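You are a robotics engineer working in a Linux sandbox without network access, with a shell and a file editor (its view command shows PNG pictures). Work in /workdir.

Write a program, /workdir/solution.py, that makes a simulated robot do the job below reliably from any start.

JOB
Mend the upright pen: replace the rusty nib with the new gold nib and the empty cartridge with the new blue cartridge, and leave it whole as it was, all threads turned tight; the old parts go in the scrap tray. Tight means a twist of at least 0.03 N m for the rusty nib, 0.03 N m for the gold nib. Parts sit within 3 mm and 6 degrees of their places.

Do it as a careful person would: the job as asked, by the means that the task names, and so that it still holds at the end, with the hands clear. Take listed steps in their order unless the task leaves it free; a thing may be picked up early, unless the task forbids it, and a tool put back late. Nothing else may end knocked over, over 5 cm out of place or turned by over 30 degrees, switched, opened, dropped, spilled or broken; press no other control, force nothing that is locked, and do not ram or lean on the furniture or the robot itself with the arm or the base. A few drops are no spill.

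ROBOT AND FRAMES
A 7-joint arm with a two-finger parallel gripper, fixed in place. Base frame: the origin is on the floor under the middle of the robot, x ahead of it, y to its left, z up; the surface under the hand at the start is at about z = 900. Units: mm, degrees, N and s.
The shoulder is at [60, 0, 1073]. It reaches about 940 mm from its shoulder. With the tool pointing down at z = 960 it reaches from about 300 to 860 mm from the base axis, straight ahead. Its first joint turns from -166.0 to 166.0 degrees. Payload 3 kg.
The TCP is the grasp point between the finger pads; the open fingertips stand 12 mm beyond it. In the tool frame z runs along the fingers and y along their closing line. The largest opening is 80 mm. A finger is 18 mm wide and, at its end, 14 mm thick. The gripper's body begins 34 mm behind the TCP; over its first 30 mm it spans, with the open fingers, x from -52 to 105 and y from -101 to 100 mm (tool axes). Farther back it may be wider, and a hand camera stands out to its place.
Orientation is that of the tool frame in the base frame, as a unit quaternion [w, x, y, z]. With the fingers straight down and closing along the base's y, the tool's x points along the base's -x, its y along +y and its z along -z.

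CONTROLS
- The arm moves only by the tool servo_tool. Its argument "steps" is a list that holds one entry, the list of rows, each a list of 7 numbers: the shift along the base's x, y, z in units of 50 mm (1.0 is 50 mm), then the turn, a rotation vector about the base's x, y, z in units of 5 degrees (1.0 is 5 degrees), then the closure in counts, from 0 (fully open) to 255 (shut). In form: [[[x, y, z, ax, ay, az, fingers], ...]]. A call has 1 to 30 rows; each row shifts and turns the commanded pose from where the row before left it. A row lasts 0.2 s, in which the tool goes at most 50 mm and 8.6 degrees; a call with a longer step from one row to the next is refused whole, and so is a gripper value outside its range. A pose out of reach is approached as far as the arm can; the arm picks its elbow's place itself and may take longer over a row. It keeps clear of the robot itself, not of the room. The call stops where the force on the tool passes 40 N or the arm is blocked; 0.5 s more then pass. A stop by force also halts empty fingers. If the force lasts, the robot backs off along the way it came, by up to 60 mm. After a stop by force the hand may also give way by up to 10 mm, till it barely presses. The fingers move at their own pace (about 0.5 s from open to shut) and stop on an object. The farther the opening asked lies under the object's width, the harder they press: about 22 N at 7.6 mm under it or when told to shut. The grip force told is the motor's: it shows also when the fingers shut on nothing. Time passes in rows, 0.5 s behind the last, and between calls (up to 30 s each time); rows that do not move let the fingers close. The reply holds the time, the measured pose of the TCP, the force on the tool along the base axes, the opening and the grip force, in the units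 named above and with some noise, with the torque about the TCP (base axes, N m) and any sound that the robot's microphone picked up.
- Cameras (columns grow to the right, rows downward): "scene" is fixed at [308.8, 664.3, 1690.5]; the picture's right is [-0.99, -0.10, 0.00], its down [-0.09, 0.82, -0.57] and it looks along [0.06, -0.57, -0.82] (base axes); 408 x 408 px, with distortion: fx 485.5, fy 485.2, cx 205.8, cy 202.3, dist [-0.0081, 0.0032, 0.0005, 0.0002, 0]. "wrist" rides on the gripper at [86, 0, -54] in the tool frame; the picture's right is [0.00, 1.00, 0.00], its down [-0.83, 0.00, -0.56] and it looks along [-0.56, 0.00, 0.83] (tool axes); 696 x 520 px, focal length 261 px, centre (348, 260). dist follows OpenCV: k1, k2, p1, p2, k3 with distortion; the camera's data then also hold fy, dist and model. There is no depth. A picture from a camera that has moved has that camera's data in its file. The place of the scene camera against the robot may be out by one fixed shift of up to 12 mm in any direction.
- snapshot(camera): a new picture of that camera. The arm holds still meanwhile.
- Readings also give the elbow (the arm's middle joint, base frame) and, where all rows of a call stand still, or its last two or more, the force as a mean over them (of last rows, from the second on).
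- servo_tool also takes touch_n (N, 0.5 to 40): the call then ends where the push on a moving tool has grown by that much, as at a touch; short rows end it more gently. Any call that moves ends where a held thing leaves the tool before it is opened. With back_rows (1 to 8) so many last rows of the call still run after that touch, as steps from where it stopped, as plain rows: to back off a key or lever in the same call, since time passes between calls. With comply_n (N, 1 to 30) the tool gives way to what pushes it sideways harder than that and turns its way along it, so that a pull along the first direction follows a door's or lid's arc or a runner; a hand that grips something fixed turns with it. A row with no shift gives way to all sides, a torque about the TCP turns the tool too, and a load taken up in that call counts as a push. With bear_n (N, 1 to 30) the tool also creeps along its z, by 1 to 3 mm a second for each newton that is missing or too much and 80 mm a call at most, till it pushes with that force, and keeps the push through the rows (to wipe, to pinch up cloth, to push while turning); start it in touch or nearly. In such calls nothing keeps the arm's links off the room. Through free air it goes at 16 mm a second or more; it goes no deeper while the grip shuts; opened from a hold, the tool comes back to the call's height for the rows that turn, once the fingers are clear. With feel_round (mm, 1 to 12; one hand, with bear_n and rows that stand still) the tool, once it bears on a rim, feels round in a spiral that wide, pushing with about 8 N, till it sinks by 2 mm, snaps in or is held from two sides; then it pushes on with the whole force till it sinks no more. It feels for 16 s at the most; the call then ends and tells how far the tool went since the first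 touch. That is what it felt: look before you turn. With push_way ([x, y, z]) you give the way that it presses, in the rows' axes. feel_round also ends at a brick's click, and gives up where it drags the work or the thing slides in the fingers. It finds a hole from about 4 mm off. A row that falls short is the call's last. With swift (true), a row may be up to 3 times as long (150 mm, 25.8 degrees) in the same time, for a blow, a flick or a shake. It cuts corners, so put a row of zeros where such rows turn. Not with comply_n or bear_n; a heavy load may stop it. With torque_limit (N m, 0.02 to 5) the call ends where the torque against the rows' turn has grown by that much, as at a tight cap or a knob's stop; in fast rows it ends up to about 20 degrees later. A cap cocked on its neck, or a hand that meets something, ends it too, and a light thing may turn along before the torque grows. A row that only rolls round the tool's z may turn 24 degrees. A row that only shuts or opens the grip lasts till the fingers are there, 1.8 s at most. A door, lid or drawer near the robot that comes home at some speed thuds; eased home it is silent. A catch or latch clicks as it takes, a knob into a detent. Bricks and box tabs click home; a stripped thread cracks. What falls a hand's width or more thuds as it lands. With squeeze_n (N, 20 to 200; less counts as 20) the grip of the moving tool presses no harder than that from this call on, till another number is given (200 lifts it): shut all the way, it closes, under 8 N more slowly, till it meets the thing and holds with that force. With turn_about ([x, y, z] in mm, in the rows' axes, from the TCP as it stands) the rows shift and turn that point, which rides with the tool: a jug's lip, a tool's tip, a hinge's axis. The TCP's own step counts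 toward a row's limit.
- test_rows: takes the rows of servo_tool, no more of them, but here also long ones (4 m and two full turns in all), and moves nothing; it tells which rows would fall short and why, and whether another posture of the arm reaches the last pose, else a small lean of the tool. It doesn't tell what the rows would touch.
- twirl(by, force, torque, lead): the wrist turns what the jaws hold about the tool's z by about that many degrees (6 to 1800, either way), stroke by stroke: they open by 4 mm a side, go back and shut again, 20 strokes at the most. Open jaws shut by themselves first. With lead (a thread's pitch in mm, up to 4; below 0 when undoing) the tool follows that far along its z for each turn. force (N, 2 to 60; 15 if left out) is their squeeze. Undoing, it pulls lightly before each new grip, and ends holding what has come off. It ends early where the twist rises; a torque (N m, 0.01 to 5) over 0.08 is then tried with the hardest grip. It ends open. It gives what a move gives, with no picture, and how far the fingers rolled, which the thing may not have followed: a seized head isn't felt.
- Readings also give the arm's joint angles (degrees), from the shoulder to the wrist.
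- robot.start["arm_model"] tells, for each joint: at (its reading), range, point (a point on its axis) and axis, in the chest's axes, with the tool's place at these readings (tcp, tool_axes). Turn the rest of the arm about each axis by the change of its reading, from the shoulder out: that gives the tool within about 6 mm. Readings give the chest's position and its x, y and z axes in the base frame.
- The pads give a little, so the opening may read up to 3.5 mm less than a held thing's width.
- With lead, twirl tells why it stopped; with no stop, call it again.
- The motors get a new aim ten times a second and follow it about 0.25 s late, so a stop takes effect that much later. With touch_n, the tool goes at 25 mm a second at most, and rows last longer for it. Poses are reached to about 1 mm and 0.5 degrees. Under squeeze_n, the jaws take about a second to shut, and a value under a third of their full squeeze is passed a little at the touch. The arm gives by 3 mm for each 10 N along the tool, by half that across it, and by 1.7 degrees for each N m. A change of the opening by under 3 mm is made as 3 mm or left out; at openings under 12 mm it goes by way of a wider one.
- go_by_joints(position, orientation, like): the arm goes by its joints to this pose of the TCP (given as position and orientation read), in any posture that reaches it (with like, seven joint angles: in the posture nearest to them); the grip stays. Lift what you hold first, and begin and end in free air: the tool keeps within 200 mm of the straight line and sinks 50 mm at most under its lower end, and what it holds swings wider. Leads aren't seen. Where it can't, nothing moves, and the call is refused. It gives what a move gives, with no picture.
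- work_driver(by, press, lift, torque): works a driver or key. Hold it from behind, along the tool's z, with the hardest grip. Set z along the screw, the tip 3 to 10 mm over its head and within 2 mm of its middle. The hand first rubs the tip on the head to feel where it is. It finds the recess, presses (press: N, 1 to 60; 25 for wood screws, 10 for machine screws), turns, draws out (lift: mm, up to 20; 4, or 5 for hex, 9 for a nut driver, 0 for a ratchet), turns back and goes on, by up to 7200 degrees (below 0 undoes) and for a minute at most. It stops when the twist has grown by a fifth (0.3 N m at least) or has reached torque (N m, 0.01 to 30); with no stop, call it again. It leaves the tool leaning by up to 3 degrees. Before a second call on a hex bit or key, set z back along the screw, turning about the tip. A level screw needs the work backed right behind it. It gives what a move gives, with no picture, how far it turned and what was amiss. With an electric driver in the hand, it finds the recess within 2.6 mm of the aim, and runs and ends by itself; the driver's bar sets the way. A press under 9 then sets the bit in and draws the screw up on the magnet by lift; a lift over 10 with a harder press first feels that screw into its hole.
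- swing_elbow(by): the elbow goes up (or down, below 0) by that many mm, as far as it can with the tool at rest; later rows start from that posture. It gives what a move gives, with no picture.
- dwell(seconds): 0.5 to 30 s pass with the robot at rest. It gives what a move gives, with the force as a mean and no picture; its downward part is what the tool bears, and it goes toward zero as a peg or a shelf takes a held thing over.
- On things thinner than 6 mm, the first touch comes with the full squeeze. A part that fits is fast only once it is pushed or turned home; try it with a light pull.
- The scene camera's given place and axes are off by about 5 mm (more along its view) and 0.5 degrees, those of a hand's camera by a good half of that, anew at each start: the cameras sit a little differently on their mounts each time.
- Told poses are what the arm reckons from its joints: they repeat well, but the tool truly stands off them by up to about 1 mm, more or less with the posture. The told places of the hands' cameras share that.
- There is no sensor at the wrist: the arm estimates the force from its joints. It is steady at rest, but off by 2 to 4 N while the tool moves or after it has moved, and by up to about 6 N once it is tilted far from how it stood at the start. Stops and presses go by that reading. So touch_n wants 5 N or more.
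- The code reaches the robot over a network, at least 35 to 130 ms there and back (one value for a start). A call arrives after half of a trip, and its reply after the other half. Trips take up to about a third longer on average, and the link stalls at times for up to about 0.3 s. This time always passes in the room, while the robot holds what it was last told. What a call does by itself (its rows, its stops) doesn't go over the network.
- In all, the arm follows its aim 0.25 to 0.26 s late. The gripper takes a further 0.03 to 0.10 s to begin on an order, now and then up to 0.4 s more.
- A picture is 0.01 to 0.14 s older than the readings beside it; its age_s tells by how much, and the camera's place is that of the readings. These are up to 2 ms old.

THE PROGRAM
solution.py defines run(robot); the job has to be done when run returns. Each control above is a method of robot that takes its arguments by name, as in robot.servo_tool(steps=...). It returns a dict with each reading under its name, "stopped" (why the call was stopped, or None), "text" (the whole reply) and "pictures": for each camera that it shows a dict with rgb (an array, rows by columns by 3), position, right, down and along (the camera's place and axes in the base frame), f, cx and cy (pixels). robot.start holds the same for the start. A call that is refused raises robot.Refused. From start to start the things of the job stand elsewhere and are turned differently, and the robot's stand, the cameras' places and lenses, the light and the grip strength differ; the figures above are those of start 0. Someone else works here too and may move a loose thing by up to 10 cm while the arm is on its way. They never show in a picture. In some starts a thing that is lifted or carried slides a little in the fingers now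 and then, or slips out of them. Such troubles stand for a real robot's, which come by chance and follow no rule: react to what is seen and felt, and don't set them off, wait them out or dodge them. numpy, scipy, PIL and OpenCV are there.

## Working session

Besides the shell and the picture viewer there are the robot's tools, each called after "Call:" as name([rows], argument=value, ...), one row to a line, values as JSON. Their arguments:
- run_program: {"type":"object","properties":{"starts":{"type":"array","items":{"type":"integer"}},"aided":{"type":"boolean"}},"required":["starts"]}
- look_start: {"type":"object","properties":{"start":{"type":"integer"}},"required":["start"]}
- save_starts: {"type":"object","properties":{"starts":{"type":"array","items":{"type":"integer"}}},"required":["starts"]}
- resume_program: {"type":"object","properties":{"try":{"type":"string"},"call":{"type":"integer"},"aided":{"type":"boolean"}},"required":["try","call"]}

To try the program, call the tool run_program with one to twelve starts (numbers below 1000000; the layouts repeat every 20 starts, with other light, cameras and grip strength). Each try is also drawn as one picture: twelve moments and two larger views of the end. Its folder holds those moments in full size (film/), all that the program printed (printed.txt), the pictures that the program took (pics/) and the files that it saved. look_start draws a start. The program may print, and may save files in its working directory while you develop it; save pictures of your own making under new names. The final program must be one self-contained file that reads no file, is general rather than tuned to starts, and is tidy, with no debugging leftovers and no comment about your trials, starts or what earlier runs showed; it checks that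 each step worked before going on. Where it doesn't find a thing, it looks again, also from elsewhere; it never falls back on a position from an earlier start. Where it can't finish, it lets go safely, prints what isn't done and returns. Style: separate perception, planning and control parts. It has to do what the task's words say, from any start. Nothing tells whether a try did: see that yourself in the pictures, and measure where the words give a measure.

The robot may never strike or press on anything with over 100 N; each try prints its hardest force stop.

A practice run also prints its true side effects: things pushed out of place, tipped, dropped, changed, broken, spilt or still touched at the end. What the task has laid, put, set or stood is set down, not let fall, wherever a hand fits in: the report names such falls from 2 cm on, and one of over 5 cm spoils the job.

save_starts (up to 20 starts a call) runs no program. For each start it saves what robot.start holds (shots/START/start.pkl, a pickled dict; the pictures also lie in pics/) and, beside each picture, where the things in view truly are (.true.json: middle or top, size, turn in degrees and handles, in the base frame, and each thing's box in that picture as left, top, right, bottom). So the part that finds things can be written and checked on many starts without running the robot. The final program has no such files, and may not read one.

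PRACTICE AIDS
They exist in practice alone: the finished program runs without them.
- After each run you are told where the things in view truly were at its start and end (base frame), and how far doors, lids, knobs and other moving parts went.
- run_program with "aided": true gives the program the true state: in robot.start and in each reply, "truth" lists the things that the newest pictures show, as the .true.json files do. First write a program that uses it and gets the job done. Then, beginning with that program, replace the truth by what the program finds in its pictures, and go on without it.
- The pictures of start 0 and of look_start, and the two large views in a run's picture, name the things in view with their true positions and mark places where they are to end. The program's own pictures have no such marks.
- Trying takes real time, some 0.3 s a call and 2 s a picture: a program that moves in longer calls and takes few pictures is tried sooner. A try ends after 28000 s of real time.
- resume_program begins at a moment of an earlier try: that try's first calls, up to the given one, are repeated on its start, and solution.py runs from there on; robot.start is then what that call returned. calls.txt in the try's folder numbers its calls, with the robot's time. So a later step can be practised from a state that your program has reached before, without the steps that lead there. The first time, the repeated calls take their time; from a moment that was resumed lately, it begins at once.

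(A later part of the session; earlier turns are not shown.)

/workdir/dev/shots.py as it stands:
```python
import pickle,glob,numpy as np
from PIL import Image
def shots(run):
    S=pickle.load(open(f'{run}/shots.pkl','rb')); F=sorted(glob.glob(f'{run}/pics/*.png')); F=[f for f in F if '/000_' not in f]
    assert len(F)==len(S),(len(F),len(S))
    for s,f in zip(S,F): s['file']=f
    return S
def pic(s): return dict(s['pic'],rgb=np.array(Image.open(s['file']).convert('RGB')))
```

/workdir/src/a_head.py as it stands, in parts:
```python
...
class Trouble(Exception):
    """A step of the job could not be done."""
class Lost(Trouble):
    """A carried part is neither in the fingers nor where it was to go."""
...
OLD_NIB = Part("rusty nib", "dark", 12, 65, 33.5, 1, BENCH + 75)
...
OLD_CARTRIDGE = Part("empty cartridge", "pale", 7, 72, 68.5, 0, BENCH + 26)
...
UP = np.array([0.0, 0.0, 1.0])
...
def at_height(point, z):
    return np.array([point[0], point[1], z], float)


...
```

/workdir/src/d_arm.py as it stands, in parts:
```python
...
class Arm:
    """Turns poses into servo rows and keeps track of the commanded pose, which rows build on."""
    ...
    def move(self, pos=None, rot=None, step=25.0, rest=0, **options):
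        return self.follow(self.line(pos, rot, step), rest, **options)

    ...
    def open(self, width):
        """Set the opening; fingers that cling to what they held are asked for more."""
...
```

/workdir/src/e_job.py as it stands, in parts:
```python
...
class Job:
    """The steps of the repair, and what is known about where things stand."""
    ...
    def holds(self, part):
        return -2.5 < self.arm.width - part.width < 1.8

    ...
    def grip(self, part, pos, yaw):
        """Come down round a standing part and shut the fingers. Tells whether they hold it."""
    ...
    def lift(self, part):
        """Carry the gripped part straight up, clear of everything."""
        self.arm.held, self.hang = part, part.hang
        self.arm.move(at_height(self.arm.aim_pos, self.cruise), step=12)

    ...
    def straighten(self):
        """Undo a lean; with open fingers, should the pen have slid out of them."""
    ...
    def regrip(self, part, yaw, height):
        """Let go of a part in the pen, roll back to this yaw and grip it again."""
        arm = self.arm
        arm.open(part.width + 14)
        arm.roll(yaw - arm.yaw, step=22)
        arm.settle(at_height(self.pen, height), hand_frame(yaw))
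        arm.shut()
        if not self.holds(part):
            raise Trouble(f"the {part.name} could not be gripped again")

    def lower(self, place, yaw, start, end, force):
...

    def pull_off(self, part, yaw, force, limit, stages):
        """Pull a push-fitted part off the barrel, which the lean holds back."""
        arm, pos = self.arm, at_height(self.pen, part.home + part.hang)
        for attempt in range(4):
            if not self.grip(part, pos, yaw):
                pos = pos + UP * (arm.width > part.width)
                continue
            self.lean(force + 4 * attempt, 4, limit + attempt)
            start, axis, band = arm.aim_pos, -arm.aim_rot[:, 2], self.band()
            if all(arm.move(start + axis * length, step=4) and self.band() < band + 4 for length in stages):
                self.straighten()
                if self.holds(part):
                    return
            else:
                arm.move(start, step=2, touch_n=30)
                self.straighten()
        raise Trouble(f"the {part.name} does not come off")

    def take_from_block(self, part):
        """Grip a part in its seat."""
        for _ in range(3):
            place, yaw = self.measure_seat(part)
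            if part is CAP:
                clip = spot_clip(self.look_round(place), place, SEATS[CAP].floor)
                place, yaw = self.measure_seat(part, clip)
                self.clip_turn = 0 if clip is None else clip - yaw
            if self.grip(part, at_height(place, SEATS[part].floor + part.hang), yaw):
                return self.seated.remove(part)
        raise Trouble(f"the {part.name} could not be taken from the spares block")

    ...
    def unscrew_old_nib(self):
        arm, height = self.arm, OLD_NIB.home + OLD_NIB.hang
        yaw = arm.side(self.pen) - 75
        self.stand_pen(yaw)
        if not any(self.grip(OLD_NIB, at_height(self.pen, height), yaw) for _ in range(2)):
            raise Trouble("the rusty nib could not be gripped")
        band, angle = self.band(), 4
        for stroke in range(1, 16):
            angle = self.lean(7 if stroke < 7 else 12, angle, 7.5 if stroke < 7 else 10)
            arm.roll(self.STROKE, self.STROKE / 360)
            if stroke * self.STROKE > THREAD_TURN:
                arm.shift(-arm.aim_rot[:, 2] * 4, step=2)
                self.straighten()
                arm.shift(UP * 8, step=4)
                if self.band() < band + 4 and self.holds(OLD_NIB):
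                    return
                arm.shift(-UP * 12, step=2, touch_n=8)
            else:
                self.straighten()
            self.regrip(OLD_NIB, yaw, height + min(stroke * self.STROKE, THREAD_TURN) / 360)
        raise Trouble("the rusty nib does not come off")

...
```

```bash
cd /workdir && cat dev/v.py | head -40; grep -n "def band_height" -A32 src/b_see.py; ls runs/072_start3012/pics | tail -12
```

```text
import sys; sys.path.insert(0,'dev')
from shots import *
from PIL import Image, ImageDraw
# v.py out scale x0,y0,x1,y1 cols run:n ...
out,sc,crop,cols=sys.argv[1],float(sys.argv[2]),tuple(map(int,sys.argv[3].split(','))),int(sys.argv[4])
ims=[]
for a in sys.argv[5:]:
    r,ns=a.split(':')
    S={s['n']:s for s in shots('runs/'+r)}
    for n in ns.split(','):
        im=Image.open(S[int(n)]['file']).convert('RGB').crop(crop); im=im.resize((int(im.width*sc),int(im.height*sc)),Image.BICUBIC)
        ImageDraw.Draw(im).text((2,2),r[-4:]+':'+n,fill=(255,255,0)); ims.append(im)
w,h=ims[0].size; W=Image.new('RGB',(w*cols,h*((len(ims)+cols-1)//cols)))
for i,im in enumerate(ims): W.paste(im,(i%cols*w,i//cols*h))
W.save(out)
254:def band_height(view, pen, axis=UP):
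255-    """Height at which the barrel's red gives way to its gold band, with the pen leaning along axis."""
256-    front = at_height(pen, PIVOT) + heading(bearing(view.origin - pen)) * 6.5
257-    return PIVOT + colour_end(view, "red", front, axis, np.arange(21, 100, 0.25), view.across(front) * 3)
258-
259-
260-def spot_foot(views, part):
261-    """How far beyond the TCP the held part's foot is; infinite if that cannot be seen."""
262-    depths = np.arange(part.hang - 16, part.hang + 26, 0.25)
263-    return part.trim + min(colour_end(view, part.colour, pos + rot[:, 0] * part.width / 2, rot[:, 2], depths,
264-                                      rot[:, 1] * part.width / 8) for view in views for pos, rot in [view.hand])
265-
266-
267-def shape_score(view, rods, feet, axes, slack):
268-    """For each foot and axis, how well the sides and ends of these rods show within slack; 1 at best."""
269-    def step(rod, edges, out):
270-        inside, outside = (view.sample(rod.colour, edges + out * by) for by in (-min(slack, rod.radius), slack))
271-        return np.tanh(1.2 * (inside - outside))
272-
273-    aside, steps = unit(np.cross(axes, view.origin - feet)), []
274-    for rod in rods:
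275-        line = feet + axes * np.linspace(rod.low + 2, rod.high - 2, int((rod.high - rod.low) / 12) + 2)[:, None, None]
276-        front = feet + np.cross(aside, axes) * rod.radius
277-        steps += list(np.minimum(*[step(rod, line + way * rod.radius, way) for way in (aside, -aside)]))
278-        steps += [step(rod, front + axes * rod.low, -axes), step(rod, front + axes * rod.high, axes)]
279-    return mean_seen(steps, 0.9)
280-
281-
282-def mark_score(views, part, taken):
283-    """A function that tells how well all views show a thin thing of the part's colour at points off the taken balls."""
284-    for view in views:
285-        size = 2 * int(part.width * view.focal / (view.origin[2] - BENCH - 90)) + 1
286-        view.maps["mark"] = cv2.morphologyEx(view.maps[MARKS[part][0]], cv2.MORPH_TOPHAT, np.ones((size, size)))
159_wrist.json
159_wrist.png
162_wrist.json
162_wrist.png
176_wrist.json
176_wrist.png
178_wrist.json
178_wrist.png
180_wrist.json
180_wrist.png
182_wrist.json
182_wrist.png
```

```bash
cd /workdir && python3 dev/v.py /tmp/a.png 2.6 248,110,448,380 4 072_start3012:146,148,150,152
```

```text
(no output)
```

View /tmp/a.png

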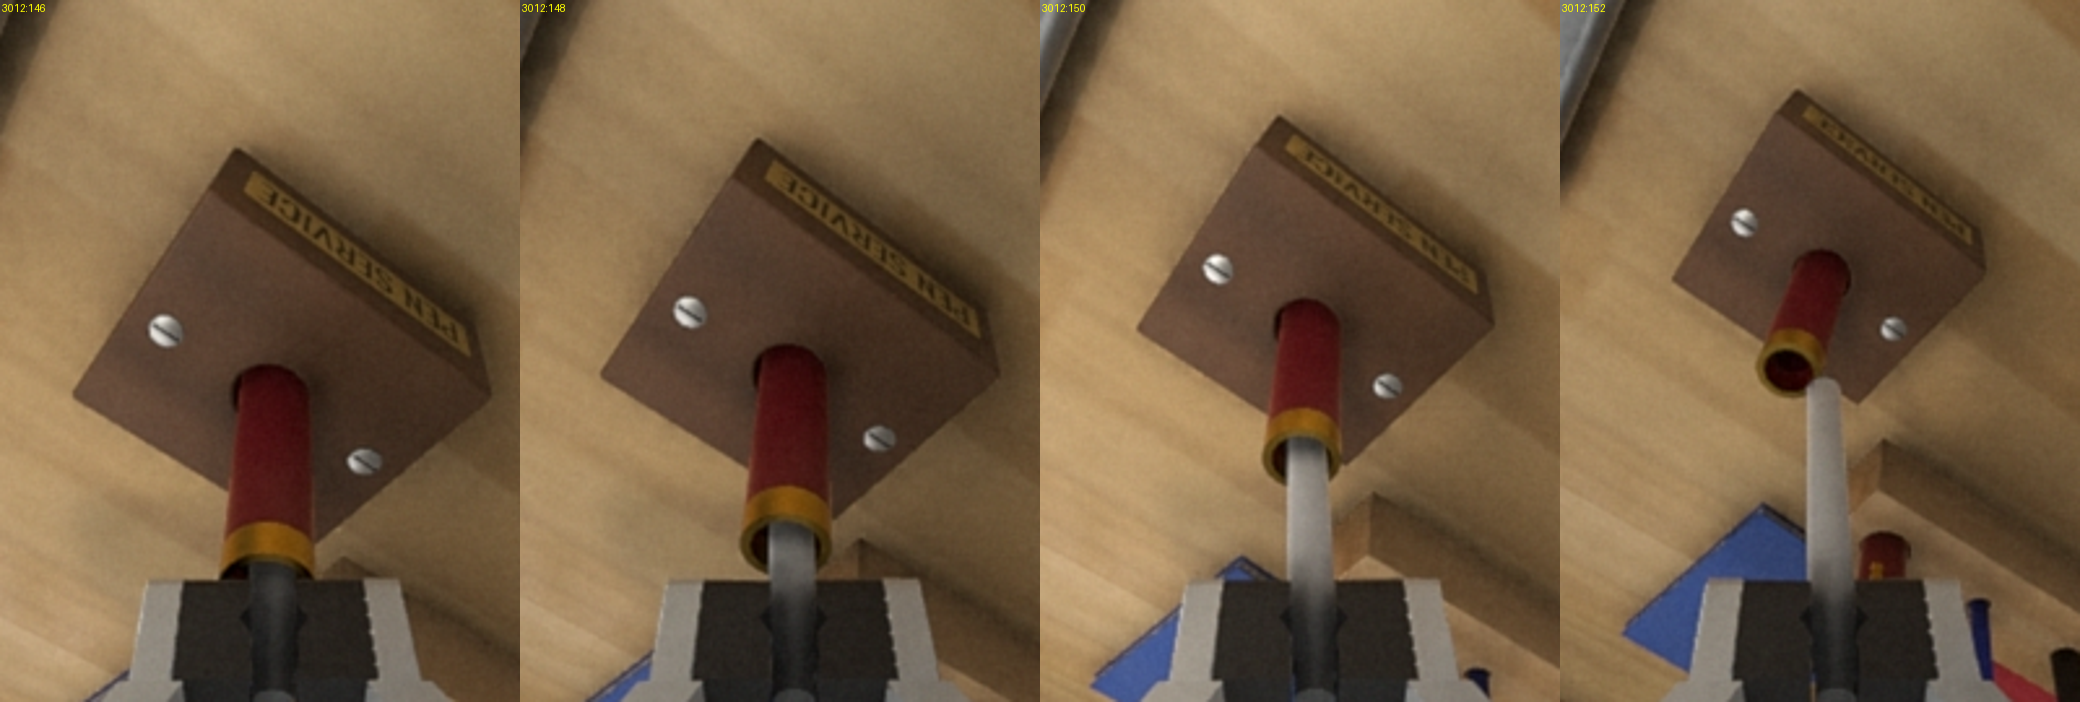

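```bash
cd /workdir && python3 - <<'E'
import glob,re
rows=[]
for f in sorted(glob.glob('runs/*/trace.txt')):
    t=open(f).read()
    m=re.search(r'> pull_off empty cartridge.*?(?=\n\s*> (carry|stand_clear|lift|lay_in_tray)|\Z)',t,re.S)
    if not m: continue
    b=[float(x) for x in re.findall(r'< band ([\d.]+|inf|nan)',m.group(0))]
    lean=re.findall(r'< lean ([\d.]+)',m.group(0))
    if b: rows.append((f.split('/')[1],lean,[round(x-b[0],2) for x in b], b[0]))
for r in rows: print(*r)
E
```

```text
039_start1 ['8.50'] [0.0, 0.0, -0.75, 1.0] 972.0
039_start2 ['8.50'] [0.0, -0.5, -1.0, -0.75] 972.5
039_start8 ['7.00'] [0.0, -0.5, -1.5, 0.25] 973.0
044_start10 ['8.50'] [0.0, 0.0, -0.5, 0.0] 973.5
044_start12 ['7.00'] [0.0, -0.25, -0.5, -0.75] 973.25
044_start16 ['8.50'] [0.0, 0.5, 0.0, -0.5] 972.75
044_start2 ['8.50'] [0.0, -0.75, -1.0, -1.25] 972.25
044_start3 ['8.50'] [0.0, 0.0, -0.75, 0.0] 973.0
044_start4 ['8.50'] [0.0, -0.25, -0.5, 0.5] 973.5
044_start5 ['7.75'] [0.0, -0.5, -0.75, 1.0] 972.5
044_start7 ['8.50'] [0.0, -0.5, -1.0, -2.0] 972.0
052_start1003 ['8.50'] [0.0, -0.75, -1.0, -1.5] 972.5
052_start1006 ['7.00'] [0.0, -0.25, -0.75, -0.75] 972.25
052_start1009 ['7.00'] [0.0, 0.25, -0.5, 0.0] 972.75
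052_start1010 ['8.50'] [0.0, 0.0, -0.5, -1.25] 972.5
052_start1011 ['8.50'] [0.0, -0.25, -0.75, 0.0] 973.0
052_start1012 ['8.50'] [0.0, 0.0, -0.25, -0.5] 971.75
052_start1013 ['8.50'] [0.0, -0.5, -1.0, -0.75] 973.25
052_start1014 ['8.50'] [0.0, 0.5, 0.25, -1.25] 974.25
052_start1015 ['7.00'] [0.0, 0.0, -0.5, -0.25] 971.75
052_start1017 ['8.50'] [0.0, 0.0, -0.5, -0.75] 972.5
052_start1019 ['7.00'] [0.0, -0.75, -1.25, -0.75] 973.0
056_start2006 ['8.50'] [0.0, -0.25, -1.25, -0.25] 972.0
056_start2015 ['7.00'] [0.0, -0.25, -0.75, -1.5] 972.5
056_start2018 ['8.50'] [0.0, 0.0, -0.75, -2.0] 973.75
056_start2019 ['7.00'] [0.0, 0.0, 0.0, -0.25] 973.0
059_start2000 ['8.50'] [0.0, 0.0, -0.75, 0.5] 971.75
059_start2001 ['7.00'] [0.0, -0.25, 0.0, 2.25] 973.25
059_start2002 ['8.50'] [0.0, -0.25, -0.5, -1.5] 973.75
059_start2003 ['7.00'] [0.0, 0.25, -0.25, -1.0] 972.25
059_start2004 ['7.00'] [0.0, -0.25, -1.0, -0.25] 972.5
059_start2005 ['7.00'] [0.0, -0.75, -1.0, 0.0] 973.75
059_start2009 ['6.25'] [0.0, 0.0, -0.75, 0.75] 973.5
059_start2010 ['8.50'] [0.0, 0.0, -0.25, 1.0] 974.5
059_start2011 ['7.75'] [0.0, 0.0, -0.5, 1.25] 973.0
059_start2012 ['8.50'] [0.0, 0.25, -0.5, -1.0] 972.25
060_start2000 ['8.50'] [0.0, -0.5, -0.75, -1.0] 972.5
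060_start2003 ['7.75'] [0.0, 0.25, -0.25, 2.25] 973.5
060_start2005 ['7.75'] [0.0, -0.5, -0.75, -2.0] 972.75
060_start2007 ['8.50'] [0.0, -0.25, -1.0, -1.5] 973.25
060_start2008 ['8.50'] [0.0, -0.25, -1.25, -0.25] 973.75
060_start2009 ['7.00'] [0.0, -0.5, -0.75, 1.75] 973.75
060_start2012 ['8.50'] [0.0, 0.25, -0.75, 3.25] 973.0
060_start2015 ['7.75'] [0.0, -1.0, -1.5, 1.75] 973.25
061_start2000 ['8.50'] [0.0, 0.25, -0.25, -1.0] 972.75
061_start2005 ['7.75'] [0.0, -0.25, -0.5, 0.0] 973.75
061_start2007 ['7.75'] [0.0, 0.25, 0.25, -0.75] 972.5
061_start2008 ['6.25'] [0.0, 0.5, -0.5, 1.25] 974.25
064_start2004 ['8.50'] [0.0, -0.25, -1.0, -0.25] 972.75
064_start2007 ['6.25'] [0.0, 0.0, 0.5, 1.25] 975.5
064_start2009 ['8.50'] [0.0, -0.5, -1.75, -1.75] 972.25
064_start2010 ['8.50'] [0.0, 0.0, 0.0, 2.5] 975.0
065_start2001 ['7.00'] [0.0, 0.0, 0.25, 0.5] 974.5
065_start2004 ['7.00'] [0.0, 0.25, 0.25, 3.0] 973.25
065_start2007 ['7.75'] [0.0, -0.25, -1.0, -1.25] 973.0
065_start2009 ['6.25'] [0.0, -0.5, -1.0, -1.75] 972.25
065_start2010 ['8.50'] [0.0, -0.25, -0.75, 3.5] 973.5
069_start2005 ['7.00'] [0.0, 0.25, -0.5, -0.75] 974.5
069_start3000 ['7.75'] [0.0, -0.25, -0.5, 0.25] 974.0
069_start3010 ['7.75'] [0.0, 0.5, -0.5, 2.0] 973.25
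069_start3013 ['8.50'] [0.0, -0.25, -0.25, 0.0] 975.5
069_start3015 ['7.75'] [0.0, -0.25, -0.5, 0.25] 973.25
069_start3016 ['8.50'] [0.0, 0.25, -0.5, -0.5] 973.25
069_start3017 ['8.50'] [0.0, -0.75, -0.75, 0.25] 972.75
069_start3018 ['7.00'] [0.0, 0.0, 0.25, 3.25] 973.5
069_start3019 ['8.50'] [0.0, -0.75, -1.5, -1.0] 972.75
072_start3001 ['8.50'] [0.0, 0.0, -0.5, 2.5] 974.75
072_start3002 ['6.25'] [0.0, -0.25, -0.5, -1.5] 973.25
072_start3003 ['8.50'] [0.0, 0.0, 0.0, -0.5] 973.5
072_start3006 ['8.50'] [0.0, -0.25, -1.0, -1.75] 973.25
072_start3007 ['8.50'] [0.0, -0.5, -0.5, 1.25] 973.5
072_start3008 ['7.75'] [0.0, -0.5, -0.75, 0.75] 974.75
072_start3009 ['8.50'] [0.0, -0.5, -0.75, 2.25] 973.75
072_start3011 ['8.50', '10.75'] [0.0, 0.25, 0.0, 4.0, 0.75, 0.75, 2.75, 4.25] 973.75
072_start3012 ['8.50'] [0.0, -0.25, -0.25, 4.0] 973.25
072_start3014 ['8.50'] [0.0, 0.5, 0.0, 2.75] 973.25
072_start3015 ['8.50'] [0.0, -0.25, -0.5, 0.25] 972.75
072_start3018 ['8.50'] [0.0, 0.5, 1.0, 0.75] 974.0
```

```bash
cd /workdir && sed -n 1,262p src/b_see.py
```

```text
# ---------------------------------------------------------------------------------------------
# Perception
# ---------------------------------------------------------------------------------------------

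def ramp(value, low, high):
    return np.clip((value - low) / (high - low), 0, 1)


def grid(centre, reach, step):
    """Places on the floor plane in a square round a point."""
    x, y = np.meshgrid(*[np.arange(-reach, reach + 1e-6, step)] * 2)
    return np.column_stack([x.ravel() + centre[0], y.ravel() + centre[1], np.zeros(x.size)])


def ring(radius, z, count=12):
    return np.array([heading(angle) * radius + UP * z for angle in np.arange(count) * 360 / count])


class View:
    """One picture and its camera. mount is the camera's shift and turn off its told place, hand the tool's pose."""

    def __init__(self, picture, mount=None, hand=None):
        self.mount, self.hand = np.zeros(6) if mount is None else mount, hand
        self.origin = np.array(picture["position"], float)
        self.axes = np.column_stack([picture["right"], picture["down"], picture["along"]])
        self.focal, self.centre = picture["f"], np.array([picture["cx"], picture["cy"]])
        rgb = cv2.GaussianBlur(picture["rgb"].astype(np.float32), (0, 0), 0.7)
        red, green, blue = np.log(rgb + 6).transpose(2, 0, 1)
        self.maps = {
            "green": rgb[..., 1].copy(),
            "dark": -green,
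            "dull": -blue,
            "pale": 2.5 * blue,
            "warm": red - blue,
            "cool": blue - red,
            "ruddy": 1.5 * (red - green),
            "red": ramp(red - green, 0.55, 0.8) * ramp(blue - green, -0.8, -0.5),
            "blue": ramp(blue - np.maximum(red, green), 0.2, 0.55),
            "gold": ramp(green - blue, 0.65, 0.95) * (1 - ramp(red - green, 0.55, 0.75)),
            "rust": ramp(red - green, 0.45, 0.65) * ramp(green - blue, 0.1, 0.35),
            "tint": np.hypot(red - green, blue - green),
        }

    def project(self, points, mount=None):
        """Pixels of points; NaN for points behind the camera."""
        mount = self.mount if mount is None else mount
        local = ((points - self.origin) @ self.axes - mount[:3]) @ turn(mount[3:])
        depth = np.where(local[..., 2:] > 10, local[..., 2:], np.nan)
        return self.centre + self.focal * local[..., :2] / depth

    def at(self, name, pixels):
        """A map's values at pixels; NaN outside the picture."""
        flat = np.nan_to_num(pixels.reshape(-1, 2), nan=-9.0) - 0.5
        values = map_coordinates(self.maps[name], flat.T[::-1], order=1, cval=np.nan)
        return values.reshape(pixels.shape[:-1])

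    def sample(self, name, points):
        return self.at(name, self.project(points))

    def across(self, points):
        """Level directions square to the lines of sight."""
        return unit(np.cross(UP, points - self.origin))


def mean_seen(values, least=0.5):
    """Mean over the first axis of what is in the picture; NaN where too little is."""
    values = np.asarray(values)
    seen = np.isfinite(values)
    mean = np.nansum(values, axis=0) / np.maximum(seen.sum(axis=0), 1)
    return np.where(seen.mean(axis=0) >= least, mean, np.nan)


def rod_score(view, rod, places):
    """How well a rod or a hole stands out from what is beside it, at each place; 1 at best."""
    if rod.low == rod.high:
        inside, beside = (mean_seen(view.sample(rod.colour, places + ring(radius, rod.low, 8)[:, None]), 1)
                          for radius in (rod.radius / 2, rod.radius + 4))
        return np.clip(inside - beside, -1, 1)
    aside = view.across(places) * (1.6 * rod.radius + 3)
    axis = places + UP * np.linspace(rod.low, rod.high, 8)[:, None, None]
    beside = np.maximum(view.sample(rod.colour, axis + aside), view.sample(rod.colour, axis - aside))
    return mean_seen(np.clip(view.sample(rod.colour, axis) - beside, -1, 1), 0.9)


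def spot_pen(views, near, reach):
    """The capped pen: a red bar that rises from a dark stand."""
    places = grid(near, reach, min(4, reach / 20))
    whole = Rod("red", 8, STAND_TOP + 4, CAP.home + CAP.length - 2)
    scores = np.nan_to_num(mean_seen([rod_score(view, whole, places) for view in views]))
    places, scores = places[scores > 0.3], scores[scores > 0.3]
    stand, bench = (mean_seen([mean_seen(view.sample("dark", places + points[:, None])) for view in views])
                    for points in (ring(24, STAND_TOP), ring(75, BENCH)))
    scores = np.nan_to_num(scores * ramp(stand - bench, 0.1, 0.5))
    return places[scores.argmax()] if np.any(scores > 0.3) else None


def spot_stand(views, pen):
    """Long direction of the pen's dark stand, which is that of its two bright screws."""
    ways = ring(1, 0, 180)
    shown = [view.sample("pale", at_height(pen, STAND_TOP) + ways * by) for view in views for by in (-26, -24, 24, 26)]
    return bearing(ways[np.nansum(shown, axis=0).argmax()])


def spot_block(views, looks, near, reach, pen):
    """Middle and direction of the spares block, from the view that shows its row of seats best.

    looks pairs each seat's distance along the block with the rod that shows there.
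    """
    step, found, least = 2.0, None, 0.5
    places = grid(near, reach, step)
    size = int(np.sqrt(len(places)))
    for view in views:
        maps = [np.nan_to_num(rod_score(view, rod, places) * (apart(places, pen) > 40)).reshape(size, size)
                for _, rod in looks]
        for angle in range(0, 360, 3):
            shifts = [np.rint(-heading(angle)[1::-1] * along / step).astype(int) for along, _ in looks]
            scores = np.mean([np.roll(scores, shift, (0, 1)) for scores, shift in zip(maps, shifts)], axis=0)
            if scores.max() > least:
                found, least = (places[scores.argmax()], heading(angle)), scores.max()
    return found


def outline(rod, place, radius, view):
    """Points on a rod's two sides, or on its rim if it has no length, with their outward and along directions."""
    if rod.low == rod.high:
        out = ring(1, 0, 32)
        return at_height(place, rod.low) + out * radius, out, np.cross(UP, out)
    toward = view.origin[:2] - place[:2]
    angle = np.degrees(np.arccos(min(1, radius / np.linalg.norm(toward))))
    out = np.repeat([heading(bearing(toward) + angle), heading(bearing(toward) - angle)], 14, axis=0)
    heights = np.tile(np.linspace(rod.low, rod.high, 14), 2)
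    return at_height(place, 0) + out * radius + UP * heights[:, None], out, np.tile(UP, (28, 1))


def find_edges(view, points, out, along, window, mount):
    """Near each point of a dark thing's outline, the pixel where the picture brightens outward."""
    pixels = view.project(points, mount)
    tangent = view.project(points + along, mount) - pixels
    tangent /= np.linalg.norm(tangent, axis=1, keepdims=True)
    normal = tangent[:, ::-1] * [1, -1]
    normal *= np.sign(np.sum(normal * (view.project(points + out, mount) - pixels), axis=1))[:, None]
    steps = np.arange(-window - 1, window + 1.01, 0.125)
    profile = np.mean([view.at("green", (pixels + tangent * k)[:, None] + normal[:, None] * steps[:, None])
                       for k in (-1, 0, 1)], axis=0)
    rise = np.nan_to_num(profile[:, 16:] - profile[:, :-16])
    contrast = rise / np.nan_to_num(profile[:, :-16] + 15, nan=1)
    steps = steps[8:-8]
    near_peak = np.abs(steps - steps[contrast.argmax(axis=1)][:, None]) < 1.5
    offset = steps[np.where(near_peak, rise, 0).argmax(axis=1)]
    found = (contrast.max(axis=1) > 0.15) & (np.abs(offset) < window)
    return pixels + normal * offset[:, None], normal, found


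@dataclass(frozen=True)
class Fit:
    """Places of fitted rods, their level shift per mm of height, and the least share of an outline that was seen."""
    places: list
    slope: np.ndarray
    share: float


def fit_rods(views, rods, places, calibrate=False, leaning=False):
    """Fit a rigid group of dark upright rods, first guessed at places, to the edges in several views.

    With calibrate, the camera's mount, which the views share, is corrected too; with leaning, the rods may lean.
    """
    mount = views[0].mount
    start = np.concatenate([mount, places[0][:2], [0, 0, 0], [rod.radius for rod in rods]])
    leeway = np.array(([3] * 3 + [0.3] * 3 if calibrate else [1e-3] * 6) + [20, 20, 10]
                      + [0.2 if leaning else 1e-5] * 2 + [0.3] * len(rods))
    pairs = [(k, view) for k in range(len(rods)) for view in views]

    def place(values, k):
        return at_height(values[6:8], 0) + turn(UP * values[8]) @ (places[k] - places[0])

    def model(values, k, view):
        points, out, along = outline(rods[k], place(values, k), values[11 + k], view)
        return points + at_height(values[9:11], 0) * (points[:, 2:] - rods[k].low), out, along

    def misses(values):
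        return [np.where(found, np.sum(normal * (edge - view.project(model(values, k, view)[0], values[:6])), axis=1),
                         np.nan) for (k, view), (edge, normal, found) in zip(pairs, edges)]

    values = start
    for window in (10, 6, 3, 2) if calibrate else (6, 3, 2):
        edges = [find_edges(view, *model(values, k, view), window, values[:6]) for k, view in pairs]
        values = start + leeway * least_squares(
            lambda x: np.concatenate([np.nan_to_num(np.concatenate(misses(start + leeway * x))), x]),
            (values - start) / leeway, loss="soft_l1", f_scale=window / 6).x
    share = np.array([np.mean(np.abs(miss) < 1) for miss in misses(values)]).reshape(len(rods), -1).mean(axis=1).min()
    if calibrate and share > 0.5:
        mount[:] = values[:6]
    return Fit([place(values, k) for k in range(len(rods))], at_height(values[9:11], 0), share)


def spot_tray(views, near, reach):
    """Middle and long direction of the grey tray on the wooden bench."""
    step = 3.0
    places = grid(near, reach, step)
    greys = []
    for view in views:
        pixels = view.project(places + UP * (TRAY_FLOOR + 4))
        pixels[pixels[:, 1] > FINGERTIP_ROW] = np.nan
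        warm, dark, tint = (view.at(name, pixels) for name in ("warm", "dark", "tint"))
        greys.append(ramp(np.nanmedian(warm) - warm, 0.15, 0.3) * (1 - ramp(tint, 0.25, 0.35))
                     * (1 - ramp(dark - np.nanmedian(dark), 0.9, 1.3)))
    grey = np.nan_to_num(mean_seen(greys, 0.01)).reshape(int(np.sqrt(len(places))), -1)
    cells = grid((0, 0), 105, step)
    angles, scores = range(0, 180, 3), []
    for angle in angles:
        beyond = (np.abs(cells @ turn(UP * angle))[:, :2] - TRAY_HALF).max(axis=1)
        inside, round_it = beyond < 4, (beyond > 7) & (beyond < 22)
        kernel = (inside / inside.sum() - round_it / round_it.sum()).reshape(int(np.sqrt(len(cells))), -1)
        scores.append(cv2.filter2D(grey, -1, kernel, borderType=cv2.BORDER_CONSTANT).ravel())
    k, cell = np.unravel_index(np.argmax(scores), np.shape(scores))
    return (places[cell], angles[k]) if scores[k][cell] > 0.6 else None


def spot_bare(views, near):
    """Places round a point at which nothing but the bench's wood shows."""
    places = grid(near, 200, 20)
    points = places + np.vstack([ring(radius, BENCH, 16) for radius in (15, 30, 45)])[:, None]
    wooden = []
    for view in views:
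        pixels = view.project(points)
        pixels[pixels[..., 1] > FINGERTIP_ROW] = np.nan
        warm, dark = (values - np.nanmedian(values) for values in (view.at("warm", pixels), view.at("dark", pixels)))
        wooden.append(np.hypot(warm, 0.7 * dark) < 0.22)
    return places[np.any(wooden, axis=0).all(axis=0)] + UP * BENCH


def spot_clip(views, cap, foot):
    """Direction in which the gold clip stands out from an upright cap whose foot is at this height."""
    ways = ring(1, 0, 72)
    scores = []
    for view in views:
        gold = mean_seen([view.sample("gold", cap + ways * 11 + UP * (foot + z)) for z in range(36, 62, 3)])
        scores.append(np.where(ways @ heading(bearing(view.origin - cap)) > -0.2, gold, np.nan))
    scores = np.nan_to_num(mean_seen(scores, 0.01))
    return bearing(scores ** 4 @ ways) if scores.max() > 0.3 else None


def colour_end(view, colour, start, way, lengths, aside):
    """The first of these lengths along a line at which a colour ends, on the line and beside it."""
    line = start + way * lengths[:, None]
    shown = np.mean([view.sample(colour, line + aside * k) for k in (-1, -0.5, 0, 0.5, 1)], axis=0)
    before = np.interp(lengths - 4, lengths, shown)
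    ends = lengths[before - shown > 0.55]
    return ends[0] if len(ends) else np.inf


def band_height(view, pen, axis=UP):
    """Height at which the barrel's red gives way to its gold band, with the pen leaning along axis."""
    front = at_height(pen, PIVOT) + heading(bearing(view.origin - pen)) * 6.5
    return PIVOT + colour_end(view, "red", front, axis, np.arange(21, 100, 0.25), view.across(front) * 3)


def spot_foot(views, part):
    """How far beyond the TCP the held part's foot is; infinite if that cannot be seen."""
    depths = np.arange(part.hang - 16, part.hang + 26, 0.25)
```

```bash
cd /workdir && cat src/a_head.py; cat dev/sumry.py | head -60; cat dev/build.sh; ls dev
```

```text
"""Mend the upright pen: new cartridge and gold nib in, the old ones into the scrap tray.

Units are mm, degrees, N and N m. Positions are in the robot's base frame unless a name says "tool".
The barrel stands loosely in its stand, so whenever a part has to be pulled or turned against it,
the hand leans the pen until the barrel binds in the stand's bore.
"""
from contextlib import suppress
from dataclasses import dataclass
from itertools import product

import cv2
import numpy as np
from scipy.ndimage import map_coordinates
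from scipy.optimize import least_squares
from scipy.spatial import KDTree
from scipy.spatial.transform import Rotation


class Trouble(Exception):
    """A step of the job could not be done."""


class Lost(Trouble):
    """A carried part is neither in the fingers nor where it was to go."""


# ---------------------------------------------------------------------------------------------
# Sizes of the things
# ---------------------------------------------------------------------------------------------

@dataclass(frozen=True)
class Rod:
    """A stretch of a round thing as the camera sees it; with no length, the rim of a hole."""
    colour: str
    radius: float
    low: float
    high: float


@dataclass(frozen=True)
class Part:
    """A part of the pen. It is gripped at hang above its foot, and its colour ends at trim above its foot.

    home is the foot's height in the pen.
    """
    name: str
    colour: str
    width: float
    length: float
    hang: float
    trim: float
    home: float

    @property
    def opening(self):
        """Opening that lets go of it; the thin-walled cap tends to cling to a pad."""
        return self.width + (30 if self is CAP else 14)

    def ends(self, foot, axis):
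        return np.array([foot, foot + axis * self.length])


BENCH = 900.0
STAND_TOP = BLOCK_TOP = BENCH + 30
PIVOT = BENCH + 21                      # the pen leans about this height in the stand's bore
MOUTH = BENCH + 80                      # top of the barrel
LEDGE = MOUTH - 6                       # where the barrel narrows to the cartridge's bore
TRAY_FLOOR, TRAY_RIM = BENCH + 4, BENCH + 18
TRAY_HALF, STAND_HALF, BLOCK_HALF = np.array([[61.0, 46.0], [35.0, 30.0], [65.0, 22.0]])
THREAD_TURN = 1080.0                    # from the nib's first catch to its seat

CAP = Part("cap", "dark", 17, 74, 50, 5.5, MOUTH)
OLD_NIB = Part("rusty nib", "dark", 12, 65, 33.5, 1, BENCH + 75)
NEW_NIB = Part("gold nib", "dark", 12, 65, 34.5, 1, BENCH + 75)
OLD_CARTRIDGE = Part("empty cartridge", "pale", 7, 72, 68.5, 0, BENCH + 26)
NEW_CARTRIDGE = Part("blue cartridge", "dark", 7, 72, 60, 2, BENCH + 26)

# How a loose part looks from its foot up, and the stretch whose colour tells it from the others.
SHAPES = {
    CAP: [Rod("ruddy", 8.5, 6.5, 72), Rod("gold", 8.5, 0, 6.5)],
    OLD_NIB: [Rod("dark", 6, 0, 32), Rod("rust", 6, 32, 41), Rod("dark", 3, 45, 60)],
    NEW_NIB: [Rod("dark", 6, 0, 32), Rod("gold", 6, 32, 41), Rod("dull", 3, 45, 60)],
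    OLD_CARTRIDGE: [Rod("pale", 3.5, 0, 72)],
    NEW_CARTRIDGE: [Rod("cool", 3.5, 0, 72)],
}
MARKS = {CAP: ("red", 50), OLD_NIB: ("rust", 36.5), NEW_NIB: ("gold", 36.5), OLD_CARTRIDGE: ("pale", 36),
         NEW_CARTRIDGE: ("blue", 46)}

CAPPED_PEN = Rod("red", 8.5, MOUTH + 8, MOUTH + 62)
BARREL = Rod("red", 7.1, STAND_TOP + 11, STAND_TOP + 37)


@dataclass(frozen=True)
class Seat:
    """A hole in the spares block, this far along it, and how it looks with and without its part."""
    along: float
    floor: float
    filled: Rod
    empty: Rod


SEATS = {
    CAP: Seat(45, BENCH + 18, Rod("red", 8.5, BLOCK_TOP + 6, BLOCK_TOP + 48), Rod("dark", 9.4, BLOCK_TOP, BLOCK_TOP)),
    NEW_CARTRIDGE: Seat(0, BENCH + 5, Rod("blue", 3.3, BLOCK_TOP + 6, BLOCK_TOP + 38),
                        Rod("dark", 4.3, BLOCK_TOP, BLOCK_TOP)),
    NEW_NIB: Seat(-45, BENCH + 25, Rod("dark", 6, BLOCK_TOP + 5, BLOCK_TOP + 20), Rod("dark", 5, BLOCK_TOP, BLOCK_TOP)),
}

TRAY_SPOTS = {OLD_NIB: 20, OLD_CARTRIDGE: -20}                      # along the tray
BLOCK_SPOTS = np.array([[23, 0, 0], [-23, 0, 0], [0, 13, 0], [0, -13, 0]])      # flat places between the seats

FINGERTIP = 12.3                        # beyond the TCP
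FINGERTIP_ROW = 315                     # the hand shows below this row of the wrist camera's picture


# ---------------------------------------------------------------------------------------------
# Geometry
# ---------------------------------------------------------------------------------------------

UP = np.array([0.0, 0.0, 1.0])


def turn(vector):
    """Rotation matrix of a rotation vector in degrees."""
    return Rotation.from_rotvec(np.asarray(vector, float), degrees=True).as_matrix()


def turn_between(first, second):
    """Rotation vector in degrees, about the base axes, that takes one orientation to another."""
    return Rotation.from_matrix(second @ first.T).as_rotvec(degrees=True)


def heading(angle):
    """Level unit vector at this angle from the base's x."""
    return np.array([np.cos(np.radians(angle)), np.sin(np.radians(angle)), 0.0])


def bearing(vector):
    """Angle of a vector's level part from the base's x."""
    return float(np.degrees(np.arctan2(vector[1], vector[0])))


def wrapped(angle, period=360.0):
    return (angle + period / 2) % period - period / 2


def at_height(point, z):
    return np.array([point[0], point[1], z], float)


def apart(first, second):
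    """Level distance."""
    return np.linalg.norm((first - second)[..., :2], axis=-1)


def unit(vectors):
    return vectors / (np.linalg.norm(vectors, axis=-1, keepdims=True) + 1e-9)


def perimeter(middle, angle, half, count=20):
    """Points round a level rectangle whose first side runs at this angle."""
    sides = [(end, step) for end in (-1, 1) for step in np.linspace(-1, 1, count)]
    return middle + np.column_stack([np.vstack([sides, np.fliplr(sides)]) * half, [0] * 4 * count]) @ turn(UP * angle).T


def inside_by(points, middle, angle, half):
    """How far the outermost of these points is inside such a rectangle."""
    return (half - np.abs((points - middle) @ turn(UP * angle))[:, :2]).min()


def hand_frame(yaw, pitch=0.0):
    """Tool axes with the fingers down, pitched about the closing line so that the camera rises."""
    return turn(UP * yaw) @ turn([0, pitch, 0]) @ np.diag([-1.0, 1.0, -1.0])
import sys,re,glob,pickle,numpy as np
for d in sorted(sum([glob.glob(f'/workdir/runs/{a}_start*') for a in sys.argv[1:]],[])):
    T=open(d+'/trace.txt').read(); P=' / '.join(l[:60] for l in open(d+'/printed.txt').read().strip().split('\n')[-3:]).replace('The pen is mended.','OK')
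    def sec(a,b):
        m=re.search(r'^> %s.*?(?=^> %s|\Z)'%(a,b),T,re.S|re.M); return m.group(0) if m else ''
    park=sec('take_cap_off','scrap_old_nib')
    hops=['%d/%df'%(park.count('> lower '),park.count('since the first'))]+[sec(a,b).count('> lower ') for a,b in (('fit_new','screw_new'),('screw_new','put_cap'),('put_cap','stand_clear'))]
    tw=' '.join('%d%s'%(float(a),'!' if 'twist' in b else '?' if 'stopped' in b else '') for a,b in re.findall(r'fingers rolled: (\S+)(.*)',T))
    feet=re.findall(r'< spot_foot (\S+)',T)
    print(d.split('_start')[-1],P,'| strokes',sec('scrap_old_nib','scrap_old_c').count('> lean'),'pulls',park.count('> lean'),sec('scrap_old_c','fit_new').count('> lean'),'tries',*hops,'| tw',tw,'| feet',*[f[:-3] or f for f in feet],'| trued',len(re.findall(r'< measure_barrel \[',T)),'press',T.count('> push_down')-2,'refind',T.count('> find_block')-1,'trays',T.count('> find_tray')-5,'miss',T.count('< grip False'),*re.findall(r'heard: (\w+)',T),'elbow',max([0]+[abs(int(a)) for a in re.findall(r'ELBOW (\S+)',T[T.find('> take_cap_off'):])]),'resets',T[T.find('> take_cap_off'):].count('go_by'),'t',re.findall(r' t (\d+)\.',T)[-1])
#!/bin/sh
cd /workdir
cat src/a_head.py src/b_see.py src/c_plan.py src/d_arm.py src/e_job.py > solution.py
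for f in "$@"; do cat dev/$f.py >> solution.py; done
python3 -m py_compile solution.py
base.py
build.sh
cfg.py
collect.py
data.py
drops.py
e1.py
e2.py
e3.py
e4.py
e5.py
e6.py
ed.py
exp.py
exp_mast.py
icfg.py
inj.py
kin.py
lay.py
mont.py
p1.py
shots.py
src.py
sumry.py
t1.py
t10.py
t11.py
t12.py
t13.py
t2.py
t3.py
t4.py
t5.py
t6.py
t7.py
t8.py
t9.py
trace.py
v.py
```

```bash
cd /workdir && python3 - <<'E'
import glob,re,numpy as np
from collections import defaultdict
D=defaultdict(list)
for f in sorted(glob.glob('runs/0[5-7]*/trace.txt')):
    name=f.split('/')[1]
    t=open(f).read()
    m=re.search(r'> pull_off cap.*?(?=\n\s*> (carry|stand_clear|lift|park_cap)|\Z)',t,re.S)
    if m:
        b=[float(x) for x in re.findall(r'< band ([\d.]+|inf|nan)',m.group(0))]
        if len(b)>1: D['cap band'].append((b[1]-b[0],name))
    m=re.search(r'> unscrew_old_nib.*?(?=\n\s*> (carry|stand_clear|lift|lay_in_tray)|\Z)',t,re.S)
    if m:
        b=[float(x) for x in re.findall(r'< band ([\d.]+|inf|nan)',m.group(0))]
        if len(b)>1:
            D['nib band last'].append((b[-1]-b[0],name))
            for x in b[1:-1]: D['nib band earlier'].append((x-b[0],name))
    ctx=None
    for l in t.split('\n'):
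        s=l.strip()
        if s.startswith('> measure_') or s.startswith('> find_pen'): ctx=' '.join(s.split()[1:2])+(' '+s.split()[2] if s.startswith('> measure_seat') else '')
        m=re.match(r'< fit_rods .* lean ([\d.]+) share ([\d.]+)',s)
        if m:
            D['share '+ctx].append((float(m.group(2)),name))
            if float(m.group(1))>0: D['lean'].append((float(m.group(1)),name))
for k,v in D.items():
    v=sorted(v); a=np.array([x for x,_ in v])
    print(k,len(v),'pct',np.percentile(a,[0,2,10,50,90,98,100]).round(2))
    print('    low',v[:4],'\n    high',v[-4:])
E
```

```text
cap band 76 pct [-1.   -0.75 -0.5   0.    0.5   0.75  0.75]
    low [(-1.0, '072_start3006'), (-0.75, '056_start2015'), (-0.75, '056_start2019'), (-0.75, '059_start2003')] 
    high [(0.5, '072_start3007'), (0.75, '052_start1013'), (0.75, '065_start2000'), (0.75, '072_start3018')]
nib band last 70 pct [-1.   -0.75 -0.25  0.88  2.    3.16  3.5 ]
    low [(-1.0, '059_start2001'), (-0.75, '052_start1006'), (-0.75, '059_start2002'), (-0.5, '064_start2009')] 
    high [(2.5, '072_start3014'), (3.0, '069_start3015'), (3.25, '072_start3007'), (3.5, '052_start1003')]
share find_pen 104 pct [0.24 0.26 0.31 0.71 0.92 0.98 0.99]
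    low [(0.24, '059_start2007'), (0.25, '059_start2008'), (0.26, '060_start2008'), (0.28, '059_start2008')] 
    high [(0.98, '059_start2003'), (0.98, '060_start2003'), (0.99, '059_start2000'), (0.99, '060_start2012')]
share measure_seat cap 148 pct [0.   0.08 0.73 0.96 1.   1.   1.  ]
    low [(0.0, '065_start2000'), (0.05, '056_start2006'), (0.07, '056_start2006'), (0.08, '056_start2006')] 
    high [(1.0, '072_start3014'), (1.0, '072_start3014'), (1.0, '072_start3015'), (1.0, '072_start3018')]
share measure_barrel 860 pct [0.33 0.75 0.82 0.95 0.98 1.   1.  ]
    low [(0.33, '061_start2007'), (0.38, '061_start2007'), (0.39, '061_start2007'), (0.46, '061_start2007')] 
    high [(1.0, '072_start3014'), (1.0, '072_start3014'), (1.0, '072_start3014'), (1.0, '072_start3014')]
lean 445 pct [0.1  0.1  0.3  0.8  2.   4.32 5.9 ]
    low [(0.1, '059_start2000'), (0.1, '059_start2002'), (0.1, '059_start2002'), (0.1, '059_start2003')] 
    high [(5.0, '072_start3018'), (5.1, '059_start2002'), (5.5, '059_start2000'), (5.9, '064_start2009')]
share measure_seat blue 59 pct [0.46 0.74 0.96 1.   1.   1.   1.  ]
    low [(0.46, '059_start2012'), (0.71, '059_start2012'), (0.91, '065_start2001'), (0.95, '065_start2004')] 
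    high [(1.0, '072_start3008'), (1.0, '072_start3009'), (1.0, '072_start3011'), (1.0, '072_start3015')]
share measure_seat gold 55 pct [0.73 0.8  0.93 1.   1.   1.   1.  ]
    low [(0.73, '065_start2001'), (0.79, '059_start2010'), (0.86, '056_start2015'), (0.89, '059_start2012')] 
    high [(1.0, '072_start3008'), (1.0, '072_start3009'), (1.0, '072_start3011'), (1.0, '072_start3018')]
share measure_block 93 pct [0.2  0.24 0.47 0.86 0.98 0.99 1.  ]
    low [(0.2, '061_start2007'), (0.24, '064_start2007'), (0.24, '065_start2000'), (0.25, '065_start2007')] 
    high [(0.99, '061_start2003'), (0.99, '069_start3012'), (0.99, '072_start3003'), (1.0, '072_start3014')]
nib band earlier 3 pct [4.   4.03 4.15 4.75 7.95 8.59 8.75]
    low [(4.0, '072_start3007'), (4.75, '065_start2010'), (8.75, '069_start3015')] 
    high [(4.0, '072_start3007'), (4.75, '065_start2010'), (8.75, '069_start3015')]
```

```bash
cd /workdir && cp -r src /tmp/src_072 && python3 - <<'E'
p='src/e_job.py'; s=open(p).read()
old=s[s.index('    def pull_off('):s.index('    def take_from_block(')]
new='''    def pull_off(self, part, yaw, force, limit, stages):
        """Pull a push-fitted part off the barrel, which the lean holds back; back down if the barrel comes along."""
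        arm, pos, pulled = self.arm, at_height(self.pen, part.home + part.hang), False
        for attempt in range(4):
            if not self.grip(part, pos, yaw):
                if pulled:
                    return
                pos = pos + UP
                continue
            self.lean(force + 4 * attempt, 4, limit + attempt)
            start, axis, band, pulled = arm.aim_pos, -arm.aim_rot[:, 2], self.band(), True
            if all(arm.move(start + axis * by, step=4) and self.band() < band + 2 + by / 5 for by in stages):
                self.straighten()
                if self.holds(part):
                    return
            else:
                arm.move(start, step=2, touch_n=30)
                self.straighten()
        raise Trouble(f"the {part.name} does not come off")

'''
s=s.replace(old,new)
old='''        """Carry the gripped part straight up, clear of everything."""
'''
new=old+'''        if not self.holds(part):
            raise Lost(f"the {part.name} is not between the fingers")
'''
assert old in s
s=s.replace(old,new)
s=s.replace("if self.band() < band + 4 and self.holds(OLD_NIB):","if self.band() < band + 6 and self.holds(OLD_NIB):")
open(p,'w').write(s)
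E
cat dev/inj.py dev/icfg.py; cat dev/trace.py | head -80
```

```text
_run0 = run
def run(robot):
    rng = np.random.default_rng(int(robot.start['position'][0]*10+robot.start['position'][1]*100+INJ_SEED) % 9999)
    todo = {p: int(rng.integers(0, 2)) for p in SHAPES if p.name in INJ_PARTS}
    follow0 = Arm.follow
    def follow(self, poses, rest=0, **options):
        p = self.held
        if p in todo and len(poses) >= 6 and not options and min(q[0][2] for q in poses) > 1040 and self.pos[2] > 1040:
            if todo[p] > 0:
                todo[p] -= 1
            else:
                del todo[p]
                k = int(rng.integers(1, len(poses) - 2))
                follow0(self, poses[:k])
                self.held = None; self.closure = 110
                follow0(self, poses[k:k + 2], rest=2)
                self.closure = 255; self.held = p
                print('INJ', p.name, self.pos.round())
                return follow0(self, [], rest=4)
        return follow0(self, poses, rest, **options)
    Arm.follow = follow
    for name in ('find_loose', 'plan_righting', 'move_over', 'take_standing'):
        def wrap(f, name):
            def g(self, part, *a):
                r = f(self, part, *a)
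                if name == 'find_loose': print(' ', name, r[0].round(), r[1].round(2))
                elif name == 'plan_righting': print(' ', name, [np.round(x).tolist() for x in (*r[0].pose, r[0].span, *r[1][0])])
                else: print(' ', name, r)
                return r
            return g
        setattr(Job, name, wrap(getattr(Job, name), name))
    _run0(robot)

INJ_SEED = 1
INJ_PARTS = ('cap', 'blue cartridge', 'gold nib')


# ======== development tracing (never part of the final program) ========
import pickle, traceback
_run = run
LOG = open('trace.txt', 'w')
SHOTS = []
NAMES = ('pen cap', 'pen barrel', 'rusty nib', 'empty cartridge', 'gold nib', 'blue cartridge', 'spares block', 'scrap tray')
def log(*a):
    print(*a, file=LOG); LOG.flush()
def fmt(v):
    if isinstance(v, Part): return v.name
    if isinstance(v, np.ndarray): return str(np.round(v, 1).tolist()) if v.size <= 6 else 'arr'
    if isinstance(v, (float, np.floating)): return '%.2f' % v
    if isinstance(v, (list, tuple)): return '[' + ','.join(fmt(x) for x in v[:6]) + ']'
    if isinstance(v, Fit): return 'Fit%s lean %.1f share %.2f' % (fmt(v.places), np.degrees(np.linalg.norm(v.slope)), v.share)
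    if isinstance(v, (View, Rod)): return type(v).__name__[0]
    return str(v)
def ELB(r):
    p = np.array(r['position']) - [60, 0, 0]; a = (np.array(r['elbow']) - [60, 0, 0]) @ heading(bearing(p) + 90)
    return ['ELBOW %.0f' % a, [int(j) for j in r['joint angles']]] if abs(a) > 60 or abs(r["joint angles"][2]) > 45 else []
def run(robot):
    state = dict(n=0, depth=0, last={}, job=None)
    class R:
        Refused = robot.Refused
        start = robot.start
        def __getattr__(s, k):
            f = getattr(robot, k)
            def g(**kw):
                r = f(**kw); state["n"] += 1
                pad = '  ' * state['depth'] + '#%d ' % state['n']
                if k == 'snapshot':
                    j = state['job']; ch = []
                    for t in r.get('truth', []):
                        if t['name'] in NAMES and 'centre' in t:
                            d = ([int(c) for c in t['centre']], t.get('yaw'), t.get('tilt'))
                            if state['last'].get(t['name']) != d: ch.append('%s %s y%s t%s' % (t['name'], *d)); state['last'][t['name']] = d
                    for t in r.get('truth', []):
                        if j.arm.held and j.arm.held.name in t['name'] and 'centre' in t and t['name'] in NAMES:
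                            d = (np.array(t['centre']) - j.arm.pos) @ j.arm.rot
                            ch.append('HELD %s x%.1f y%.1f slid%.1f t%s' % (j.arm.held.name, d[0], d[1], d[2] + j.arm.held.length / 2 - j.arm.held.hang, t.get('tilt')))
                    log(pad + 'snap', fmt(j.arm.pos), '; '.join(ch))
                    SHOTS.append(dict(n=state['n'], pic={a: b for a, b in list(r['pictures'].values())[0].items() if a != 'rgb'}, truth=r.get('truth'), pos=j.arm.pos, rot=j.arm.rot, width=j.arm.width, mount=j.mount.copy(), held=j.arm.held and j.arm.held.name, hang=j.hang, pen=j.pen))
                elif k == 'test_rows':
                    if 'would' in r['text']: log(pad + 'test', r['text'][:110])
                else:
                    extra = [l for l in r['text'].split('\n') if not l.startswith(('t:', 'position', 'orientation', 'wrist_', 'width', 'grip_f', 'joint', 'elbow', 'chest', 'mean', 'stops so'))]
                    log(pad + k[:5], 't', r['t'], r['position'], 'F', r.get('mean force', r['wrist_force']), 'w', r['width'], *ELB(r), *[e[:60] for e in extra])
                return r
            return g
    def wrap(owner, name):
        f = getattr(owner, name) if isinstance(owner, type) else owner[name]
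        def g(*a, **kw):
            if owner is Job: state['job'] = a[0]
            log('  ' * state['depth'] + '>', name, *[fmt(x) for x in a[owner is Job:]][:6]) if owner is Job and name not in ('band',) else None
            state['depth'] += 1
            try: r = f(*a, **kw)
            finally: state['depth'] -= 1
            if r is not None or owner is not Job: log('  ' * state['depth'] + '<', name, fmt(r))
            return r
        setattr(owner, name, g) if isinstance(owner, type) else owner.__setitem__(name, g)
    for n, f in list(vars(Job).items()):
        if callable(f) and n not in ('__init__', 'seat', 'seat_look', 'obstacles', 'look', 'look_from', 'look_round', 'look_twice', 'holds', 'easy_yaw', 'check_held', 'measure_held', 'standing', 'tray_spot', 'block_looks', 'lying_plans', 'standing_plans', 'reaches', 'rise', 'spot_loose', 'best_puts', 'stays_in_front', 'roomy_places', 'in_tray'): wrap(Job, n)
    for n in [n for n in globals() if n.startswith('spot_')] + ['fit_rods', 'choose_yaw']: wrap(globals(), n)
    try: _run(R())
    except Exception: traceback.print_exc(limit=-3); traceback.print_exc(file=LOG)
    pickle.dump(SHOTS, open('shots.pkl', 'wb'))
```

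```bash
cd /workdir && cat > dev/inj2.py <<'E'

_run0 = run
def run(robot):
    pull0, follow0 = Job.pull_off, Arm.follow
    state = dict(on=False, done=False)
    def pull_off(self, part, *a):
        state['on'] = part is OLD_CARTRIDGE
        try: return pull0(self, part, *a)
        finally: state['on'] = False
    def follow(self, poses, rest=0, **options):
        if state['on'] and not state['done'] and self.closure == 255 and len(poses) >= 5 and poses[-1][0][2] > 1048:
            state['done'] = True
            follow0(self, poses)
            self.closure = 150
            follow0(self, [], rest=2)
            self.closure = 255
            follow0(self, [], rest=4)
            print('INJ at', self.pos.round())
            return False
        return follow0(self, poses, rest, **options)
    Job.pull_off, Arm.follow = pull_off, follow
    _run0(robot)
E
sh dev/build.sh inj2 trace
```

```text
(no output)
```

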